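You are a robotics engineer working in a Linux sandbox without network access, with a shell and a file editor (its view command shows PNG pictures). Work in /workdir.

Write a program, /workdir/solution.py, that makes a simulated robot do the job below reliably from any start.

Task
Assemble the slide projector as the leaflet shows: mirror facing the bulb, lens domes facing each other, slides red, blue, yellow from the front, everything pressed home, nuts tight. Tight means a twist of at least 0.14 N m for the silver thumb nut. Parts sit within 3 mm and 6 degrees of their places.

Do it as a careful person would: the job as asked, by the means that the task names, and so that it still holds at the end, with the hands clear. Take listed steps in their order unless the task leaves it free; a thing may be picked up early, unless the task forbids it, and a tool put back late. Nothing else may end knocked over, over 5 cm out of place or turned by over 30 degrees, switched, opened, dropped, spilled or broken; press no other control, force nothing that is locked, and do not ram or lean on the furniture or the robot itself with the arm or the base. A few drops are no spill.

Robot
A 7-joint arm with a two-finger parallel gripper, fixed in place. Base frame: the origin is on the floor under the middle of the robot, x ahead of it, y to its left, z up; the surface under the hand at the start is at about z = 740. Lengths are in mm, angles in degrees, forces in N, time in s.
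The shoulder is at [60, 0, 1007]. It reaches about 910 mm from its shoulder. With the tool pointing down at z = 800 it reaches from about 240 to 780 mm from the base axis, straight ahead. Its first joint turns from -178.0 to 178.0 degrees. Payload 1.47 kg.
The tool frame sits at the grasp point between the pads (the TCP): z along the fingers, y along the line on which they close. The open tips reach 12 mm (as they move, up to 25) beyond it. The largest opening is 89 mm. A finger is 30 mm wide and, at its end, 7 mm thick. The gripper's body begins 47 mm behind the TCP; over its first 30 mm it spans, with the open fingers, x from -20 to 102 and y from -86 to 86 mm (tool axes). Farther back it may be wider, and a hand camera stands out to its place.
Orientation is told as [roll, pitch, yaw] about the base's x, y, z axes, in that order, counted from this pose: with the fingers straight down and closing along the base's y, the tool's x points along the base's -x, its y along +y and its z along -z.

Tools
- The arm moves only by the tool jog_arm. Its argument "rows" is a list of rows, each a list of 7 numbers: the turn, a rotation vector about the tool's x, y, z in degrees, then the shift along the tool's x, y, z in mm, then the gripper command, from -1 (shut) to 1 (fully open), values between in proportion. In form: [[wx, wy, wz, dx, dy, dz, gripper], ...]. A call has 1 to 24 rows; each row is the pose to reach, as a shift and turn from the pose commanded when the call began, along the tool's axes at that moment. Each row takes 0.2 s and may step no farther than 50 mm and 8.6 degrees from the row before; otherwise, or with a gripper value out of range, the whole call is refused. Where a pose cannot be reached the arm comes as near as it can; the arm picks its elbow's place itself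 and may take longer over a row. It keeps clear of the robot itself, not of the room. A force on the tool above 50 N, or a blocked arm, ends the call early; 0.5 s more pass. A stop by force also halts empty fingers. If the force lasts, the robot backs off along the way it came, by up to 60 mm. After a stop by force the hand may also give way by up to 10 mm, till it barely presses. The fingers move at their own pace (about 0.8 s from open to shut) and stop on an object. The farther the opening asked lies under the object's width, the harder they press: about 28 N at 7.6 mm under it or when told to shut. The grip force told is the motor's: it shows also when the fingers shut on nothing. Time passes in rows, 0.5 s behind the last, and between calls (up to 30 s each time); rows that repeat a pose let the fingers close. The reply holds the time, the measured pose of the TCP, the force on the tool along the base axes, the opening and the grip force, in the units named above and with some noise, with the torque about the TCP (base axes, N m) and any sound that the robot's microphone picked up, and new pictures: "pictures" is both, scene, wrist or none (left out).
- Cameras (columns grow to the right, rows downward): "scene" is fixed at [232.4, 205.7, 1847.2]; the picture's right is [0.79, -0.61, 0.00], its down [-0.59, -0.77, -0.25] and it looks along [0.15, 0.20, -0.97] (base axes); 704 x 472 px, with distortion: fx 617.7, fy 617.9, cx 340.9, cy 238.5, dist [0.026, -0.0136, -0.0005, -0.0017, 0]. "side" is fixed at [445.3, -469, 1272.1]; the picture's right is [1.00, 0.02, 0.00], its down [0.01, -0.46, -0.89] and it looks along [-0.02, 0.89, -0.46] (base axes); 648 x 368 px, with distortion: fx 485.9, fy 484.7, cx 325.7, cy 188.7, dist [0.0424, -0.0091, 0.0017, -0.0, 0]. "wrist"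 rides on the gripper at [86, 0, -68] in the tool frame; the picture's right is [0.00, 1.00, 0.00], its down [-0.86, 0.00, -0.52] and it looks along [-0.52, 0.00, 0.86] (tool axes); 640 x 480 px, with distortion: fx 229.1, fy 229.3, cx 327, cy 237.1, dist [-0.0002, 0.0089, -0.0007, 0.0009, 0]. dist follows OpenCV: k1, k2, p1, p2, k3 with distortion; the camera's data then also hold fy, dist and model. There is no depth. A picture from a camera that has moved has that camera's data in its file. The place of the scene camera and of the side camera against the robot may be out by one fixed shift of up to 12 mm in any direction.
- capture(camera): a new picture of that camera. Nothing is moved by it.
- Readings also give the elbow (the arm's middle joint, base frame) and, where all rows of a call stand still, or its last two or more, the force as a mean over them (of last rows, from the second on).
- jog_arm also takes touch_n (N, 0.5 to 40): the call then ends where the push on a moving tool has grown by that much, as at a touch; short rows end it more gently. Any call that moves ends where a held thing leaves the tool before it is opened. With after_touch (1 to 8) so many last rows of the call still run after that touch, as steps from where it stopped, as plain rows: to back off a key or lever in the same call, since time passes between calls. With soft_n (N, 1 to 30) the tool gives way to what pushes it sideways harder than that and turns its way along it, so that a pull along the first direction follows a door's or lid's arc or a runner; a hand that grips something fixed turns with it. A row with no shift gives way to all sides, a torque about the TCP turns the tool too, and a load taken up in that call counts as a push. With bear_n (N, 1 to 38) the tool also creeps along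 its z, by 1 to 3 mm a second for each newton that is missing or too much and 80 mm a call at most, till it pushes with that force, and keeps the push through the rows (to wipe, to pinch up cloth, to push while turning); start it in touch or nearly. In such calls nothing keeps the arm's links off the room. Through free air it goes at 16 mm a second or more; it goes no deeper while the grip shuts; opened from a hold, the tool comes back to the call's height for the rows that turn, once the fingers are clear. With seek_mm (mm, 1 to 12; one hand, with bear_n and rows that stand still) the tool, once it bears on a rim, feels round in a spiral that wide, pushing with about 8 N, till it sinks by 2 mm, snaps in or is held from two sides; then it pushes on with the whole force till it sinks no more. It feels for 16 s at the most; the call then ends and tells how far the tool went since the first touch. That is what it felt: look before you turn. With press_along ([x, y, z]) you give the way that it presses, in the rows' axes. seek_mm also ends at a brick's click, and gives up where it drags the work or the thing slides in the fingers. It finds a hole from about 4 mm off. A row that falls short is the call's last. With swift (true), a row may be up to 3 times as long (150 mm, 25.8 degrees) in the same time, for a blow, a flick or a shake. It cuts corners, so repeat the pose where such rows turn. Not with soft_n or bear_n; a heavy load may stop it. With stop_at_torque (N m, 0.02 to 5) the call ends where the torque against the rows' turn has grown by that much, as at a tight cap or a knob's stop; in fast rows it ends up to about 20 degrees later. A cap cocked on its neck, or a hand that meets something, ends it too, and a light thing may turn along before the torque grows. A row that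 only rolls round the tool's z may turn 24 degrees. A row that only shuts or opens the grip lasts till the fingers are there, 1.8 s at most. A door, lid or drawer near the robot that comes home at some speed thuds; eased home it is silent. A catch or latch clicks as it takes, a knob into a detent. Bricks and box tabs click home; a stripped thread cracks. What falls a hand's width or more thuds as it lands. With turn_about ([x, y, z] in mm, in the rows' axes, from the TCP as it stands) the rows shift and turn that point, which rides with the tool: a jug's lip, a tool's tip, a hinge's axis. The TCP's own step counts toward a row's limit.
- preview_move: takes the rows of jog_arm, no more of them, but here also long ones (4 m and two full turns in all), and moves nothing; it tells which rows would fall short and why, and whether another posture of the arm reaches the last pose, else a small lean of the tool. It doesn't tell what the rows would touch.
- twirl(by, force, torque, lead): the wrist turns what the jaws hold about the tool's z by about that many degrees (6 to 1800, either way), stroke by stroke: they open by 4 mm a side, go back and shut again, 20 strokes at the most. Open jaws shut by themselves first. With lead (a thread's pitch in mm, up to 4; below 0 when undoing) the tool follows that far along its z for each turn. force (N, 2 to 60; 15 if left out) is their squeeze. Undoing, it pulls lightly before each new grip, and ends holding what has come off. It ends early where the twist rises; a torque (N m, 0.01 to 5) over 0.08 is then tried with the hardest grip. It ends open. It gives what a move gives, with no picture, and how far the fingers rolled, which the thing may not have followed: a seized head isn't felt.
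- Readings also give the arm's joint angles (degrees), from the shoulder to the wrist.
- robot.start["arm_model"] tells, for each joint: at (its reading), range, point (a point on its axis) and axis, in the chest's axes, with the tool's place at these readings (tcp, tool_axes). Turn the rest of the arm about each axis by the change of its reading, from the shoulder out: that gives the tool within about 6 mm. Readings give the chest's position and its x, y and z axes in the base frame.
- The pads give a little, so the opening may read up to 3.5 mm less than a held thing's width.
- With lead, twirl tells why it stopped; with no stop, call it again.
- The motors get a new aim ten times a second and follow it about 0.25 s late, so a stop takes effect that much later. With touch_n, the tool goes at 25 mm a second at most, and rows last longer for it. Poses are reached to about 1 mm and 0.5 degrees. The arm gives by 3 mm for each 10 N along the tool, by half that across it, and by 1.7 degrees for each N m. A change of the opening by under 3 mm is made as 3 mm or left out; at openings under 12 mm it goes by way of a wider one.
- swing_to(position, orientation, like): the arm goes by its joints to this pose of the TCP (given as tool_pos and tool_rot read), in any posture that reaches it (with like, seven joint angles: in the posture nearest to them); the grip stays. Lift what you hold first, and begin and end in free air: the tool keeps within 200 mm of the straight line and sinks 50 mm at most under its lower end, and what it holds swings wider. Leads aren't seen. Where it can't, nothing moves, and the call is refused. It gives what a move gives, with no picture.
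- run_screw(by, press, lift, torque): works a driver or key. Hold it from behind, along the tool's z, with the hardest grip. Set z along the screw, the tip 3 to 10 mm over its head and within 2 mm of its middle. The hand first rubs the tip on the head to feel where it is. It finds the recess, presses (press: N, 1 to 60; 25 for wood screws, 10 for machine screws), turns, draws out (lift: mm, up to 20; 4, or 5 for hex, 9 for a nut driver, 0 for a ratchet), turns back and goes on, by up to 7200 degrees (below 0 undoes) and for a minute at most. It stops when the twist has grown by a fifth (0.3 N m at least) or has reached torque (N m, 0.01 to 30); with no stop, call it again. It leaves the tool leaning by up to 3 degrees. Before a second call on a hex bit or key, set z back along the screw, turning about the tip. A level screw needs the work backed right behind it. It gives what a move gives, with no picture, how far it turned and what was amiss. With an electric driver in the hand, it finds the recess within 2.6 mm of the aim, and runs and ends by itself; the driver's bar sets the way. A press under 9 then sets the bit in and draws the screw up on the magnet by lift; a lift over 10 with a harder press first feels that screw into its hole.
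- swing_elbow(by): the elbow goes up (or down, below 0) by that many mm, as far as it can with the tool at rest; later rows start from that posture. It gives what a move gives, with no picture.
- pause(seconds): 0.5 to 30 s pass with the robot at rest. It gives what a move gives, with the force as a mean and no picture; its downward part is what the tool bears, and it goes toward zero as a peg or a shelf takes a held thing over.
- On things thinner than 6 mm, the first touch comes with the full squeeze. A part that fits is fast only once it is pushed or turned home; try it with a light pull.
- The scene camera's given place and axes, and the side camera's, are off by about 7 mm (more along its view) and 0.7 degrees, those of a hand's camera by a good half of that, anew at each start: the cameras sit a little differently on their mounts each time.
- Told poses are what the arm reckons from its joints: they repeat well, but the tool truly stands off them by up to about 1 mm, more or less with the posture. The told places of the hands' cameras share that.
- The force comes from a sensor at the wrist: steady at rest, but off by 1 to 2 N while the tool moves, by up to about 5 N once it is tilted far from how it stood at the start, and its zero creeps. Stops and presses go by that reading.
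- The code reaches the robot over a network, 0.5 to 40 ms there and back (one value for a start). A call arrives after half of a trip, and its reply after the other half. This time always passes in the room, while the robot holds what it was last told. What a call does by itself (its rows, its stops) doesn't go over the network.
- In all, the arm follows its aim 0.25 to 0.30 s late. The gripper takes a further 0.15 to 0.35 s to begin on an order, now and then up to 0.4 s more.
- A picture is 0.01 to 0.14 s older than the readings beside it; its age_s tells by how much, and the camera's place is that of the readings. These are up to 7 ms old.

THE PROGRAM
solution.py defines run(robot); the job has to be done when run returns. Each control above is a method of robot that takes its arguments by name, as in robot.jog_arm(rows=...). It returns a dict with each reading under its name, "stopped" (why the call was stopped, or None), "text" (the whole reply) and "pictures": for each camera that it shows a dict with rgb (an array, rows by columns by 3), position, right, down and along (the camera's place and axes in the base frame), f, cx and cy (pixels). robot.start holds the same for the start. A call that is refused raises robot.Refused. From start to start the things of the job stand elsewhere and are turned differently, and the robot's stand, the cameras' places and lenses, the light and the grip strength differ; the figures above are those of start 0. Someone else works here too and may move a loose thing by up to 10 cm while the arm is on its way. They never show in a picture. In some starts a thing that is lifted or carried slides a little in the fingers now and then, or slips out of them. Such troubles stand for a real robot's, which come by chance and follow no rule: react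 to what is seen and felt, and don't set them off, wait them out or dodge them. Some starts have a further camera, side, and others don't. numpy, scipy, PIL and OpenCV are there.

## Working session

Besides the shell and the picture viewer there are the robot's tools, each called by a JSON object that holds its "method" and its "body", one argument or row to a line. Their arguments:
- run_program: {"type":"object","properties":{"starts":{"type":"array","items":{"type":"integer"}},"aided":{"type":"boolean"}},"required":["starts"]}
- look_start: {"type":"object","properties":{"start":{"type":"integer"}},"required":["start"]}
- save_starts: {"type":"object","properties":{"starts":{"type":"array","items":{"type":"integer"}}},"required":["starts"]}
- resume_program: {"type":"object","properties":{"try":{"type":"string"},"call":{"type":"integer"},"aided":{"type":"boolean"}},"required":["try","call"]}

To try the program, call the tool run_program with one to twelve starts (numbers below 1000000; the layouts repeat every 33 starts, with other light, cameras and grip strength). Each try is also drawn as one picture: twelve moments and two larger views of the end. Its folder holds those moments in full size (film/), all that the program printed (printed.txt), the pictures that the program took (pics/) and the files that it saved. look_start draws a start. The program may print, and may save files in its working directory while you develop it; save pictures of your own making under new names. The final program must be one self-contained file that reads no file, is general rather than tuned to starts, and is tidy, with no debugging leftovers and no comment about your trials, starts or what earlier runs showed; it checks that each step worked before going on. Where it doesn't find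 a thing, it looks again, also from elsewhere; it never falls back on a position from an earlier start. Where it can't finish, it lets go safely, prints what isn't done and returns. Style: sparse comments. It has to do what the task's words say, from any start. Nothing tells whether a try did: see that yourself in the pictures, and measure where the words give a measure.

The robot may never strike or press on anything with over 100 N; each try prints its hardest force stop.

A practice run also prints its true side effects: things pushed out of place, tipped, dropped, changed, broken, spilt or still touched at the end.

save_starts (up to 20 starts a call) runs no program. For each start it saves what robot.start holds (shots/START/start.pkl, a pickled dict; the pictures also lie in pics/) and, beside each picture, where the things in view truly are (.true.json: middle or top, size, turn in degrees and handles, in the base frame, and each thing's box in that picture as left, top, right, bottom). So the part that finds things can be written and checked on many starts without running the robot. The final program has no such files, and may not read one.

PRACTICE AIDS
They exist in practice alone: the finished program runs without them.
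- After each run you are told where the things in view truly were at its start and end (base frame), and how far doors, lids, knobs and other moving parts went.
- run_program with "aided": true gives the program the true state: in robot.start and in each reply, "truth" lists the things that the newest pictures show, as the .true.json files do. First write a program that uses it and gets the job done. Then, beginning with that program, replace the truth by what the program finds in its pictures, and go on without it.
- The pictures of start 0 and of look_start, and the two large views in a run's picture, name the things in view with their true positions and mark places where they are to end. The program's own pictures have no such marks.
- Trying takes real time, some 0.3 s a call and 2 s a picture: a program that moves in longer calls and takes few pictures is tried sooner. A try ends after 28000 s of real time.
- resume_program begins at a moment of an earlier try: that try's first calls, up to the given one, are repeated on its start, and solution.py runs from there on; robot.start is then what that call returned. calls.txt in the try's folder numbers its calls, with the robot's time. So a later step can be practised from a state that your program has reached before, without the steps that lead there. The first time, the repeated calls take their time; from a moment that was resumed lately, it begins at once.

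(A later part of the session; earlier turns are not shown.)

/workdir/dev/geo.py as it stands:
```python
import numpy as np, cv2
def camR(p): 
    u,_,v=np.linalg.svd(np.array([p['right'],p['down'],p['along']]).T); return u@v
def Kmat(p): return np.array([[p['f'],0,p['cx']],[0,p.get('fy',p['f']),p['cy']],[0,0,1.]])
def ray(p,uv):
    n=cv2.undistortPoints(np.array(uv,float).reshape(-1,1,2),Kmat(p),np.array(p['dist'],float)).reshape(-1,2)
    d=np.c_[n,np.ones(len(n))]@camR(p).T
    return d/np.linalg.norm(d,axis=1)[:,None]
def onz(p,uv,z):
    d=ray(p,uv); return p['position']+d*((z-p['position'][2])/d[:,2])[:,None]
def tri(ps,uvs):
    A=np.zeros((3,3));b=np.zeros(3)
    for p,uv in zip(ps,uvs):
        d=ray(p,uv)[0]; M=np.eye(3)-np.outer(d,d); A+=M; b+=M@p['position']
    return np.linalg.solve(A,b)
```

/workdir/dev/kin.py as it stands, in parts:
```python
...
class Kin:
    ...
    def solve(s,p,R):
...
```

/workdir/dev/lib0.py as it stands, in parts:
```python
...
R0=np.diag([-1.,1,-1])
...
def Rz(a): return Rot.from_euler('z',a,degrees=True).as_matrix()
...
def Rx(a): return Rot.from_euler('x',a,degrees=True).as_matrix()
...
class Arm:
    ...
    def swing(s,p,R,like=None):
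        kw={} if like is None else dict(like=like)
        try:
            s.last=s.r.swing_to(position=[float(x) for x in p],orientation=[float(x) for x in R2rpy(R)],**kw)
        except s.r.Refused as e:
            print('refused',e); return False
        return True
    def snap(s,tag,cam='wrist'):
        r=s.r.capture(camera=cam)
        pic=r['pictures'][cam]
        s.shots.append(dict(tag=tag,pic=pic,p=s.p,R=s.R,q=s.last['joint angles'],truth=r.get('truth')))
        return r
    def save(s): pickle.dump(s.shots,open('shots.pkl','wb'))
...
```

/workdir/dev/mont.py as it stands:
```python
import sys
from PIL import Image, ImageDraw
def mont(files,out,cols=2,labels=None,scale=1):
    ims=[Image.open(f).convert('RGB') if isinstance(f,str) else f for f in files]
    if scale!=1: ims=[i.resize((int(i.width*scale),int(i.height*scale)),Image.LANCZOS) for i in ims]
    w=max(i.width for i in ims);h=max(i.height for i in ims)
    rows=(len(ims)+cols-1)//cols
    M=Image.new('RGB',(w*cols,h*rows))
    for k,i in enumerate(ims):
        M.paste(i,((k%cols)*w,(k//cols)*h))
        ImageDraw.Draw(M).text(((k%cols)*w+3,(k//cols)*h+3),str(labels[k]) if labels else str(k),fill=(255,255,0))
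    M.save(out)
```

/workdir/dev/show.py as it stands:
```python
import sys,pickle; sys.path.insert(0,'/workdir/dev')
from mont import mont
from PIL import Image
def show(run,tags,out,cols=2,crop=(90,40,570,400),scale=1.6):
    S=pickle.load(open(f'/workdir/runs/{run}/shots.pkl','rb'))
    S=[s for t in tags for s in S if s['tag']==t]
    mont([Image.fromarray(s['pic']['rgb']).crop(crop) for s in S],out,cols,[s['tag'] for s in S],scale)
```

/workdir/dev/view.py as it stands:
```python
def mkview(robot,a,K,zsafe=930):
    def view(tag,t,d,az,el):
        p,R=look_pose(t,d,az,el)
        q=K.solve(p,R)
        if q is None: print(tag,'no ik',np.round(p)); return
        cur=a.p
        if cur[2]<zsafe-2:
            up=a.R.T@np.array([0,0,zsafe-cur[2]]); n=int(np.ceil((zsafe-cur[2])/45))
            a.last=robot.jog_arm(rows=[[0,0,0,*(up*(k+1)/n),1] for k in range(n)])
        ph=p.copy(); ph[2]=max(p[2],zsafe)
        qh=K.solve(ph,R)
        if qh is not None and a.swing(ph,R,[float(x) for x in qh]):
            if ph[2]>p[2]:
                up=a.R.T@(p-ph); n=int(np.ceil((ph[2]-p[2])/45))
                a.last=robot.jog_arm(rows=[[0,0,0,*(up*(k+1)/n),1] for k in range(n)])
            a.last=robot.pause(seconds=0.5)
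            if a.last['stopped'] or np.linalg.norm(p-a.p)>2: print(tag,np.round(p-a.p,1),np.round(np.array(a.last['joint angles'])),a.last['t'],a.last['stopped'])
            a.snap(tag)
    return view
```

View /tmp/a.png

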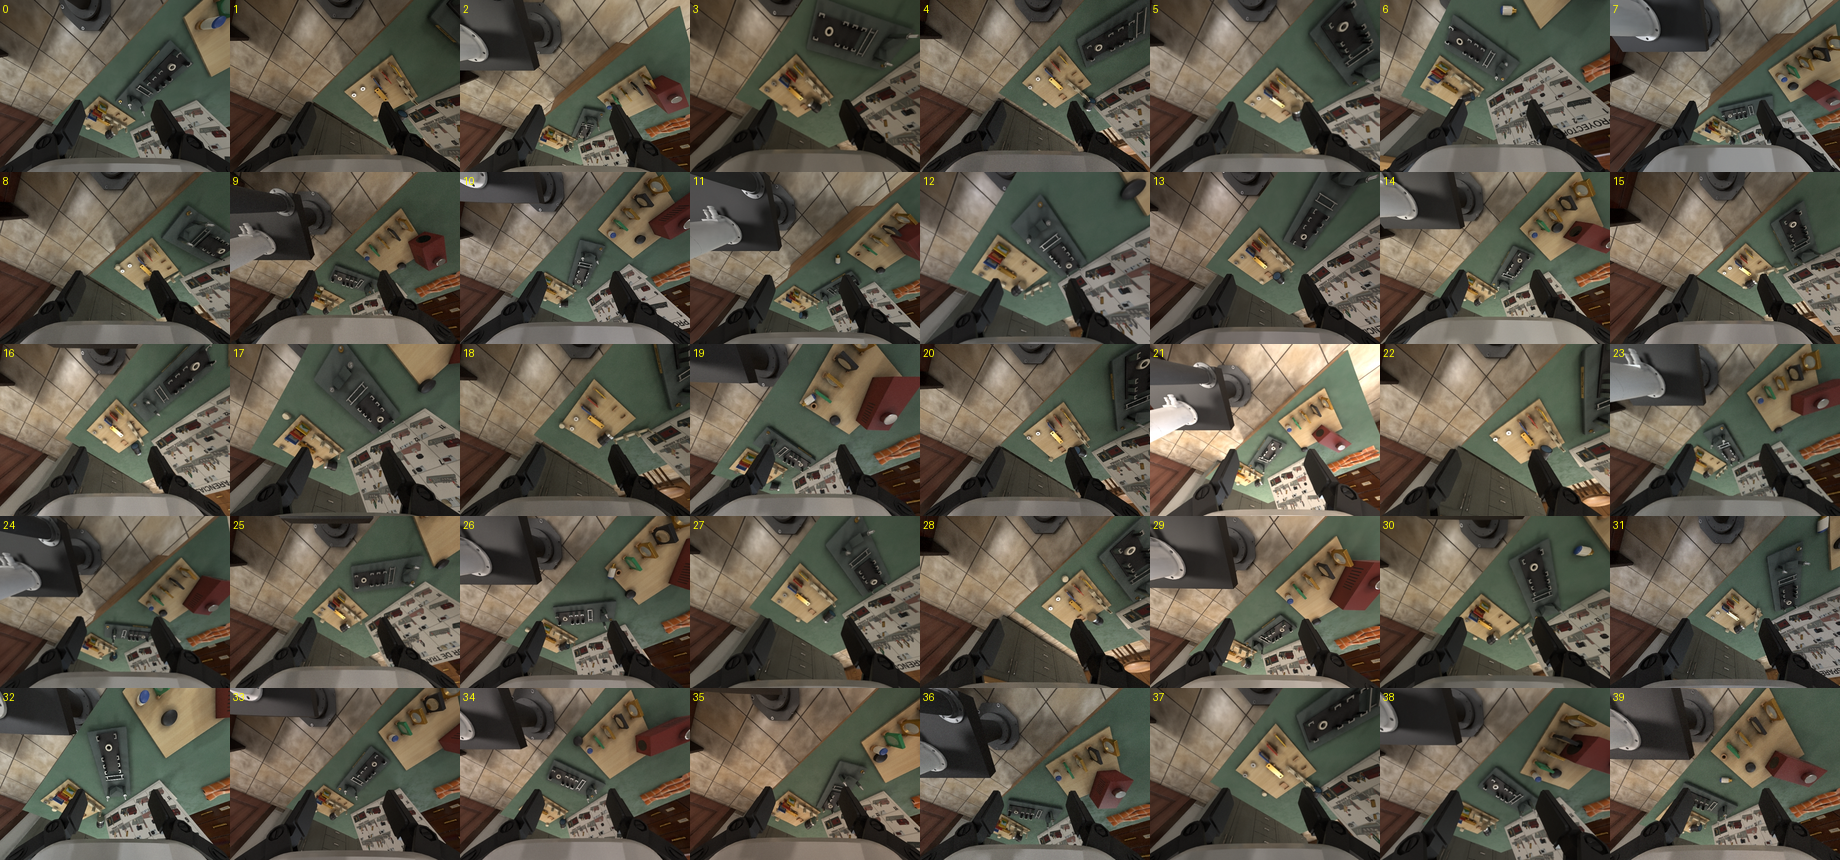

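```bash
cd /workdir; cat > dev/m0.py <<'E'
import sys,pickle; sys.path.insert(0,'/workdir/dev')
from geo import *
from lib0 import Rz,Rx,Ry
from scipy.spatial.transform import Rotation as Rot
from PIL import Image, ImageDraw
np.set_printoptions(precision=1,suppress=True)
x=np.load('/workdir/dev/he0.npy')
S={}
for r in ['003','004','005','006']:
    for s in pickle.load(open(f'/workdir/runs/{r}_start0/shots.pkl','rb')):
        p=dict(s['pic']); s['raw']=s['pic']; R=camR(p); p['position']=p['position']+R@x[3:]; R=R@Rot.from_rotvec(x[:3]).as_matrix()
        p['right'],p['down'],p['along']=R.T; s['pic']=p; S[r[2]+s['tag']]=s
def proj(p,X):
    c=(X-p['position'])@camR(p)
    return cv2.projectPoints(c.reshape(-1,3),np.zeros(3),np.zeros(3),Kmat(p),np.array(p['dist'],float))[0].reshape(X.shape[:-1]+(2,))
def ortho(tags,o,ex,ey,xr,yr,s=4,grid=10):
    xs=np.arange(xr[0],xr[1],1/s); ys=np.arange(yr[1],yr[0],-1/s)
    X=np.array(o)+xs[None,:,None]*ex+ys[:,None,None]*ey
    ims=[]
    for t in tags:
        p=S[t]['pic']; c=(X-p['position'])@camR(p); n=c[...,:2]/c[...,2:]; r2=(n**2).sum(-1,keepdims=True); d=p['dist']
        n=n*(1+d[0]*r2+d[1]*r2*r2)+np.stack([2*d[2]*n[...,0]*n[...,1]+d[3]*(r2[...,0]+2*n[...,0]**2),2*d[3]*n[...,0]*n[...,1]+d[2]*(r2[...,0]+2*n[...,1]**2)],-1)
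        uv=(n*[p['f'],p['fy']]+[p['cx'],p['cy']]).astype('f4')
        ims.append(cv2.remap(p['rgb'],uv,None,cv2.INTER_CUBIC))
    im=Image.fromarray((255*(np.median(ims,0)/255)**0.8).astype('u1')); D=ImageDraw.Draw(im)
    for gx in range(int(np.ceil(xr[0]/grid))*grid,int(xr[1]),grid):
        for gy in range(int(np.ceil(yr[0]/grid))*grid,int(yr[1]),grid):
            u=(gx-xr[0])*s; v=(yr[1]-gy)*s; D.line([u-1,v,u+1,v],fill=(255,0,255)); D.line([u,v-1,u,v+1],fill=(255,0,255))
        D.text(((gx-xr[0])*s-6,0),str(gx),fill=(255,255,0))
    for gy in range(int(np.ceil(yr[0]/grid))*grid,int(yr[1]),grid): D.text((0,(yr[1]-gy)*s-5),str(gy),fill=(255,255,0))
    return im
def T(o,yaw,*obs,sc=2,crop=(130,90),pw=800,ph=540):
    P=tri([S[t]['pic'] for t,_,_ in obs],[(crop[0]+((u%pw)+.5)/sc-.5,crop[1]+((v%ph)+.5)/sc-.5) for _,u,v in obs])
    return Rz(yaw).T@(P-o)
E
cat > /tmp/t.py <<'E'
exec(open('/workdir/dev/m0.py').read())
o=np.array([444,421,740.])
B=lambda *a:T(o,-34,*a)
print('socket',B(('4bedE0',398,269),('4bedF0',1214,292),('4bedT0',299,825),('4bedN0',380,294)))
print('pin top',B(('4bedE1',1348,171),('4bedF3',1267,943),('4bedT1',1370,968),('4bedN2',102,825)))
print('brass',B(('4bedE1',1340,159),('4bedF3',1263,930),('4bedT1',1357,960),('4bedN2',116,811)))
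print('stud top -y',B(('4bedE1',1333,407),('4bedF3',1143,1028),('4bedT1',1267,998)))
print('shoulder -y',B(('4bedE1',1319,360),('4bedF3',1148,986),('4bedT1',1254,971),('4bedN2',176,886)))
print('shoulder +y',B(('4bedE1',1082,360),('4bedF3',1139,759),('4bedT1',1255,684),('4bedN2',305,1020)))
print('gate corner',B(('4bedT0',698,718),('4bedT1',1081,717),('4bedF3',1001,727),('4bedN2',436,891)))
print('chan',B(('4bedT0',401,727),('4bedF0',1324,220),('4bedN0',258,343)))
print('plinth',B(('4bedF0',1096,196),('4bedE0',300,136),('4bedN0',443,365)))
print('base',B(('4bedF0',1068,102),('4bedE0',206,98),('4bedT0',170,655)))
print('V bottom',B(('4bedE1',1200,283),('4bedF3',1123,827),('4bedT1',1199,829)), B(('4bedF3',1191,828),('4bedT1',1274,829),('4bedE1',1200,245)))
print('V top',B(('4bedF3',1191,922),('4bedT1',1287,917),('4bedE1',1283,288)))
R=Rz(-34)
tags=[t for t in S if t.startswith('4bed')]
from mont import mont
mont([ortho(['4bedT0','4bedF0','4bedF1','4bedN0','4bedN1'],o+[0,0,z],R[:,0],R[:,1],(-165,40),(-45,45),s=6) for z in (54,22)],'/tmp/a.png',1)
E
python3 /tmp/t.py
```

```text
socket [-103.4    0.5   37.5]
pin top [139.9 -50.3  34.8]
brass [139.8 -50.3  24.2]
stud top -y [ 94.3 -38.2  96.1]
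shoulder -y [ 94.1 -38.   77.6]
shoulder +y [94.6 35.8 77.8]
gate corner [38.7 38.7 29.9]
chan [-68.4  30.6  51.4]
plinth [-145.8    8.    47.2]
base [-143.8   24.3  111.2]
V bottom [80.7 -2.5 16.5] [108.   -1.4  27.7]
V top [107.3 -28.5  55.2]
```

```bash
cd /workdir; cat > /tmp/t.py <<'E'
exec(open('/workdir/dev/m0.py').read())
o=np.array([444,421,740.]); R=Rz(-34.4)
from mont import mont
a=ortho(['4bedT0','4bedF0','4bedF1','4bedN0','4bedN1'],o+[0,0,51.5],R[:,0],R[:,1],(-165,55),(-45,45),s=6)
b=ortho(['4bedT1','4bedF2','4bedF3','4bedN2','4bedE1'],o+[0,0,30],R[:,0],R[:,1],(-5,130),(-45,45),s=6)
c=ortho(['4bedT0'],o+[0,0,16],R[:,0],R[:,1],(-170,30),(-80,80),s=3.3)
d=ortho(['4bedT1'],o+[0,0,16],R[:,0],R[:,1],(-10,170),(-80,80),s=3.3)
M=Image.new('RGB',(1500,1620)); M.paste(a,(0,0)); M.paste(b,(0,540)); M.paste(c,(0,1085)); M.paste(d,(700,1085))
M.paste(ortho(['4bedN2'],o+R[:,0]*80,R[:,1],np.array([0,0,1.]),(-50,50),(0,90),s=6),(850,540))
M.save('/tmp/a.png')
E
python3 /tmp/t.py
```

```text
(no output)
```

View /tmp/a.png

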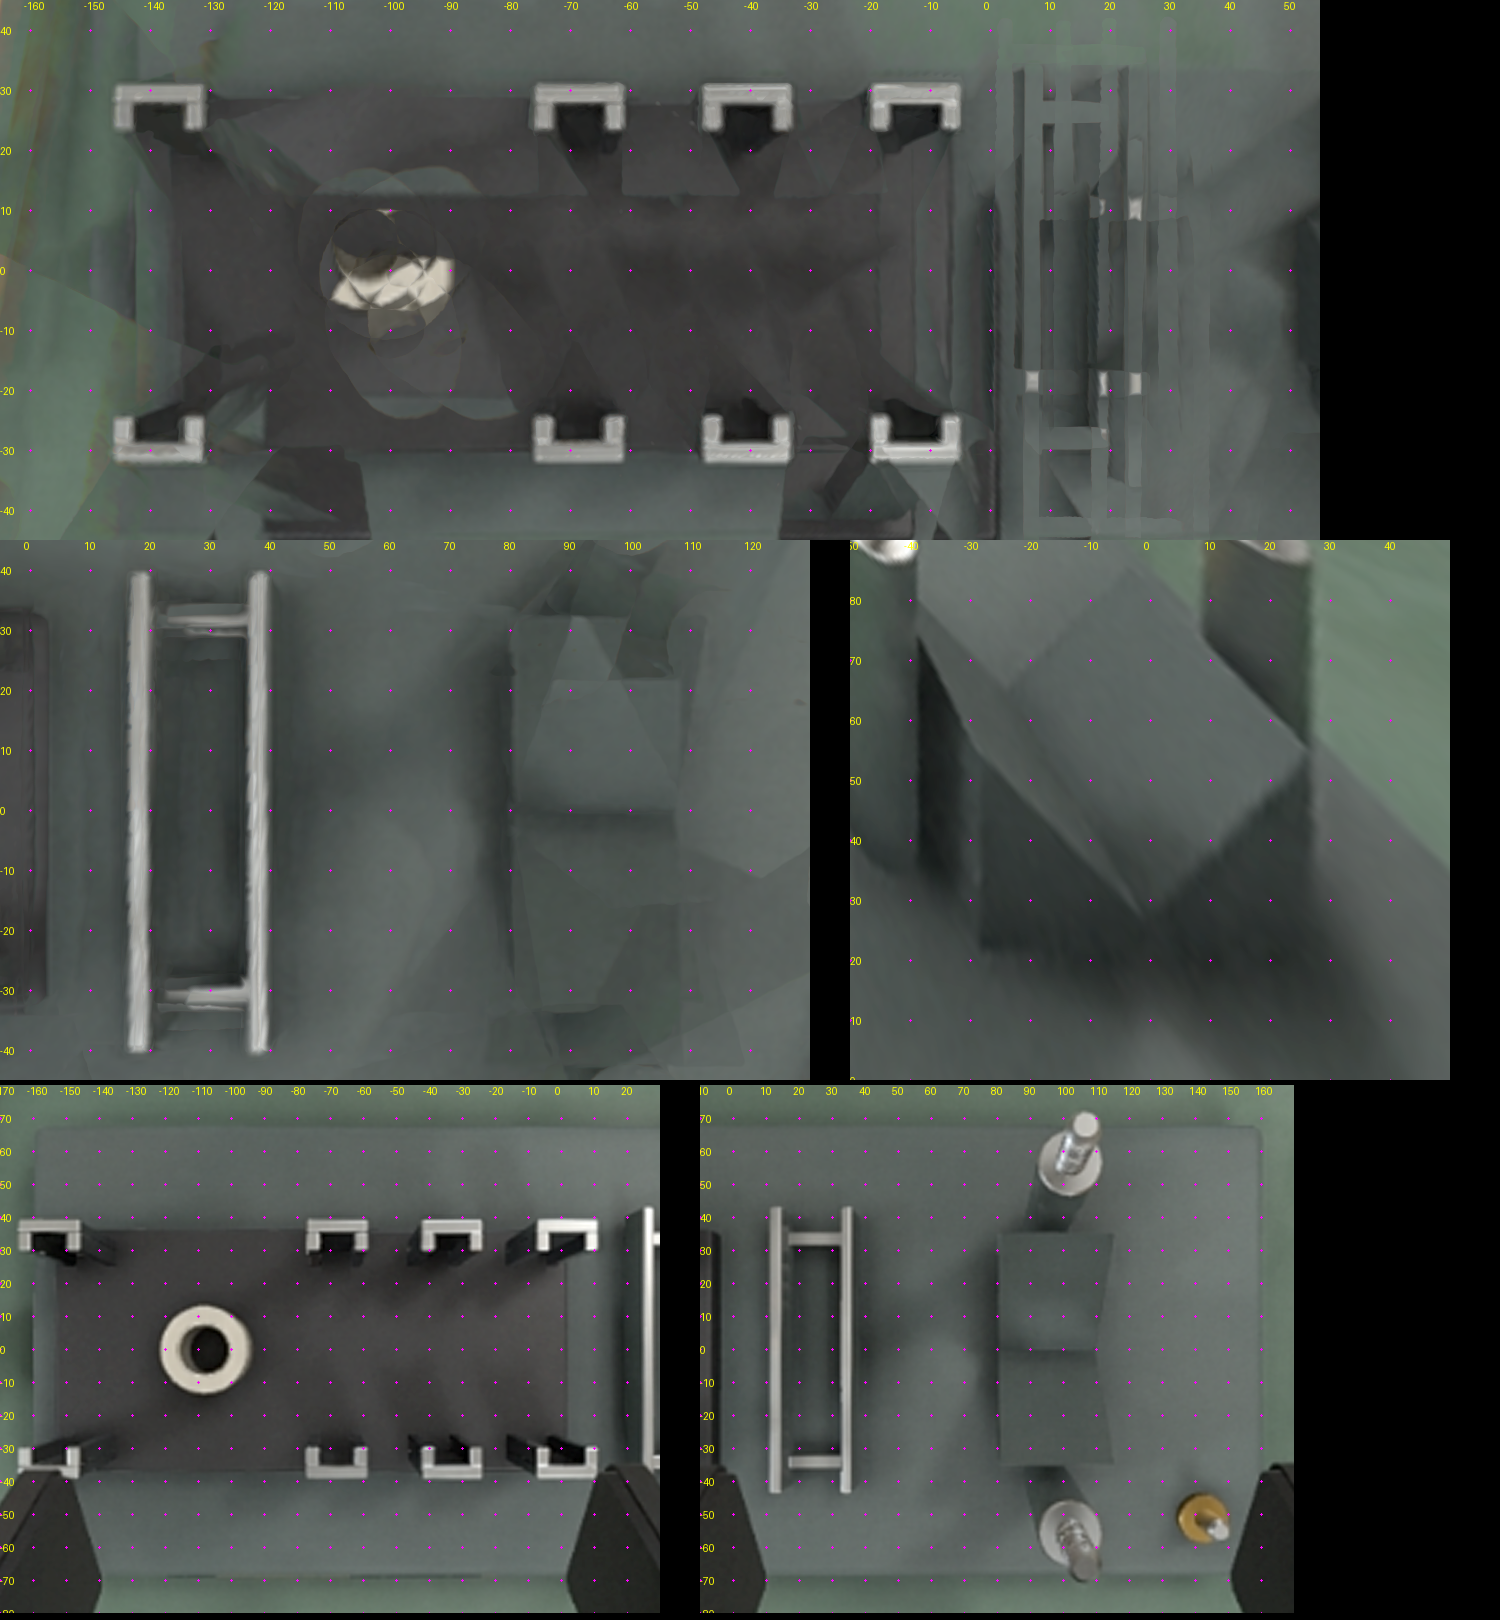

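```bash
cd /workdir; cat > /tmp/t.py <<'E'
exec(open('/workdir/dev/m0.py').read())
Z=np.array([0,0,1.])
M=Image.new('RGB',(1700,1500))
o=np.array([591,189,749.]); R=Rz(-44)
M.paste(ortho(['6caA','6caC','6caD','6stA','6stB','6nuA','6baA','6slC','6knA'],o,R[:,0],R[:,1],(-80,190),(-50,210),s=3),(0,0))
o=np.array([205,566,749.]); R=Rz(-45)
M.paste(ortho(['5plG','5plH','5plC','5plB','5plE','3bed','5hoB'],o,R[:,0],R[:,1],(-190,90),(-50,210),s=3),(830,0))
o=np.array([691,278,749.]); R=Rz(-42)
M.paste(ortho(['6caA'],o-5*R[:,0],R[:,1],Z,(-100,100),(-10,50),s=6),(0,790))
M.paste(ortho(['6caA','6caC','6caD','6caE','6stA'],o+43*Z,R[:,1],-R[:,0],(-100,100),(-15,15),s=6),(0,1150))
M.paste(ortho(['6caC'],o+12*Z,R[:,1],-R[:,0],(-100,100),(-14,14),s=6),(0,1330))
o=np.array([785,251,774.]); R=Rz(-44)
M.paste(ortho(['6baA'],o,R[:,0],R[:,1],(-45,45),(-35,35),s=5),(1220,790))
M.paste(ortho(['6baB'],o,R[:,0],R[:,1],(-45,45),(-35,35),s=5),(1220,1145))
M.save('/tmp/a.png')
E
python3 /tmp/t.py
```

```text
(no output)
```

View /tmp/a.png

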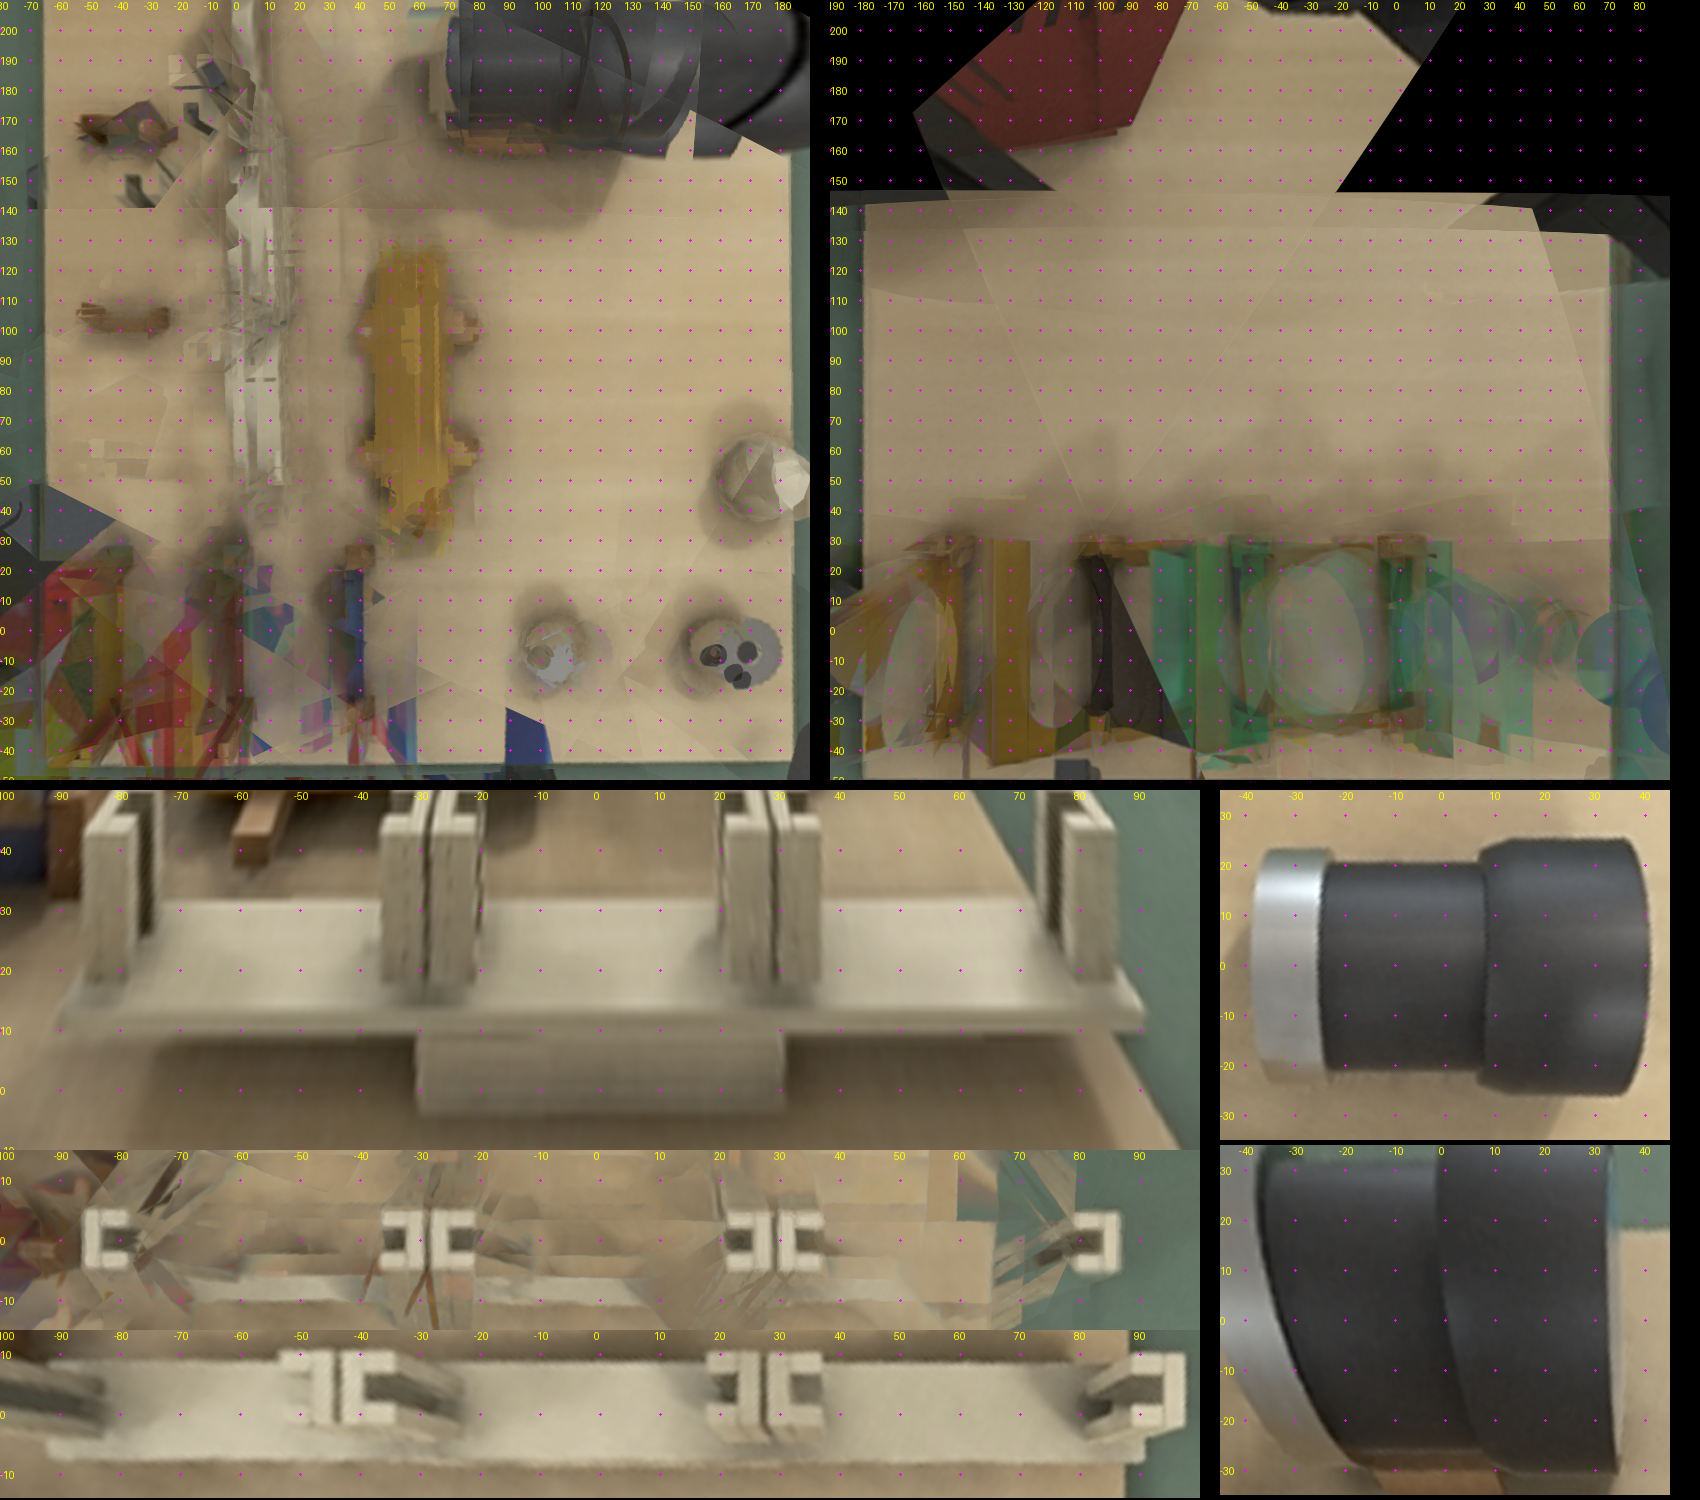

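```bash
cd /workdir; cat dev/lib0.py dev/kin.py dev/view.py > solution.py; cat >> solution.py <<'E'
def run(robot):
    a=Arm(robot); K=Kin(robot.start)
    sd=robot.start['pictures']['side']
    p=sd['position']+430*sd['along']+70*sd['down']
    for yaw in (181,91):
        R=Rz(1)@Rx(-27.5)@Rz(yaw-1)@R0
        q=K.solve(p,R); print(q)
        a.swing(p,R,[float(x) for x in q])
        for g in (1,0,-1):
            a.last=robot.jog_arm(rows=[[0,0,0,0,0,0,g]]*6)
            print(g,a.last['grip_width'],a.last['finger_force'],a.last['t'])
            a.snap(f'side{yaw}_{g}','side')
    p=np.array([130,720,900.]); R=Rz(250)@R0
    a.last=robot.jog_arm(rows=[[0,0,0,0,0,0,1]]*6)
    a.swing([400,200,1000],Rz(200)@R0); 
    p=np.array([250,600,870.]); R=Rz(180)@R0; q=K.solve(p,R)
    a.swing(p+[0,0,100],R,[float(x) for x in q])
    a.last=robot.jog_arm(rows=[[0,0,0,0,0,25*k,1] for k in range(1,5)])
    for g in (1,0.75,0.5,0.25,0,-0.25,-0.5,-0.75,-0.85,-1,-0.9,-0.8,-0.7):
        a.last=robot.jog_arm(rows=[[0,0,0,0,0,0,g]])
        print(g,a.last['grip_width'],a.last['finger_force'],a.last['t'])
        a.snap(f'g{g}'); a.shots[-1]['w']=a.last['grip_width']
    print(robot.preview_move(rows=[[0,0,0,0,0,-50,1],[0,0,0,600,0,-50,1],[0,0,170,0,0,0,1],[0,0,-170,0,0,0,1]]))
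    a.save()
E
```

```text
(no output)
```

{"method": "run_program", "body": {
  "starts": [0]
}}

```text
start 0: the program ran to its end; ended at 46 s after 45 calls; force stops 0; side effects: none; picture: runs/007_start0/film.png
truly, at the start (base frame, mm): projector bed middle [444.0, 421.0, 788.0], turned -34.0 degrees; black-framed mirror middle [134.0, 636.0, 779.0], turned -45.0 degrees; condenser lens middle [101.0, 670.0, 779.0], turned -45.0 degrees; condenser lens middle [172.0, 599.0, 779.0], turned -45.0 degrees; green heat filter middle [205.0, 566.0, 779.0], turned -45.0 degrees; red lamp house middle [217.0, 828.0, 795.0], turned 143.0 degrees; cream slide carrier middle [691.0, 278.0, 770.0], turned -42.0 degrees; red glass slide middle [591.0, 189.0, 774.0], turned -44.0 degrees; blue glass slide middle [620.0, 161.0, 774.0], turned -44.0 degrees; yellow glass slide middle [562.0, 217.0, 774.0], turned -44.0 degrees; black lens barrel middle [785.0, 251.0, 774.0], turned -44.0 degrees; brass strap middle [690.0, 205.0, 761.0], turned -44.0 degrees; projector bulb middle [238.0, 532.0, 780.0], turned -45.0 degrees; black chimney cowl middle [65.0, 702.0, 756.0], turned 67.0 degrees; cream tilt knob middle [751.0, 106.0, 758.0], turned 89.0 degrees; silver thumb nut middle [663.0, 113.0, 755.0], turned -44.0 degrees
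truly, at the end (base frame, mm): projector bed middle [444.0, 421.0, 788.0], turned -34.0 degrees; black-framed mirror middle [134.0, 636.0, 779.0], turned -45.0 degrees; condenser lens middle [101.0, 670.0, 779.0], turned -45.0 degrees; condenser lens middle [172.0, 599.0, 779.0], turned -45.0 degrees; green heat filter middle [205.0, 566.0, 779.0], turned -45.0 degrees; red lamp house middle [217.0, 828.0, 795.0], turned 143.0 degrees; cream slide carrier middle [691.0, 278.0, 770.0], turned -42.0 degrees; red glass slide middle [591.0, 189.0, 774.0], turned -44.0 degrees; blue glass slide middle [620.0, 161.0, 774.0], turned -44.0 degrees; yellow glass slide middle [562.0, 217.0, 774.0], turned -44.0 degrees; black lens barrel middle [785.0, 251.0, 774.0], turned -44.0 degrees; brass strap middle [690.0, 205.0, 761.0], turned -44.0 degrees; projector bulb middle [238.0, 532.0, 780.0], turned -45.0 degrees; black chimney cowl middle [65.0, 702.0, 756.0], turned 67.0 degrees; cream tilt knob middle [751.0, 106.0, 758.0], turned 89.0 degrees; silver thumb nut middle [663.0, 113.0, 755.0], turned -44.0 degrees
[ -4.61731987 -18.53123965   1.31420122 132.16827562 -29.5249093
  67.09067616   7.52937813]
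1 88.8 0.1 5.3
0 44.0 0.0 7.8
-1 0.0 15.7 10.4
[ -4.61337431 -18.54281457   1.31615807 132.18166749 -29.52399044
  67.09152028  97.53495405]
1 88.8 0.0 15.7
0 44.8 0.1 18.2
-1 0.0 22.6 20.8
1 88.8 0.1 31.2
0.75 78.0 0.1 32.6
0.5 66.8 0.0 33.8
0.25 56.0 0.2 35.0
0 44.0 0.0 36.1
-0.25 32.8 0.1 37.3
-0.5 22.0 0.0 38.5
-0.75 10.8 0.1 39.7
-0.85 6.0 0.1 40.8
-1 0.0 22.2 42.0
-0.9 4.1 0.1 43.2
-0.8 8.0 0.1 44.4
-0.7 12.7 0.1 45.5
{'stopped': None, 'text': 'would fall short: row 2, 3, 4 (row 2: the arm is stretched; short by 419.0 mm and 0.0 degrees; another posture of the arm reaches the last pose)', 'would fall short': 'row 2, 3, 4 (row 2: the arm is stretched; short by 419.0 mm and 0.0 degrees; another posture of the arm reaches the last pose)', 'pictures': {}}
```

```bash
cd /workdir; python3 -c "
import sys; sys.path.insert(0,'dev')
from show import show
show('007_start0',['side181_1','side181_0','side181_-1','side91_1'],'/tmp/a.png',cols=4,crop=(185,0,465,330),scale=1.7)
show('007_start0',['g1','g0.25','g-0.5','g-1'],'/tmp/b.png',cols=2,crop=(0,240,640,480),scale=1.3)
"
```

```text
(no output)
```

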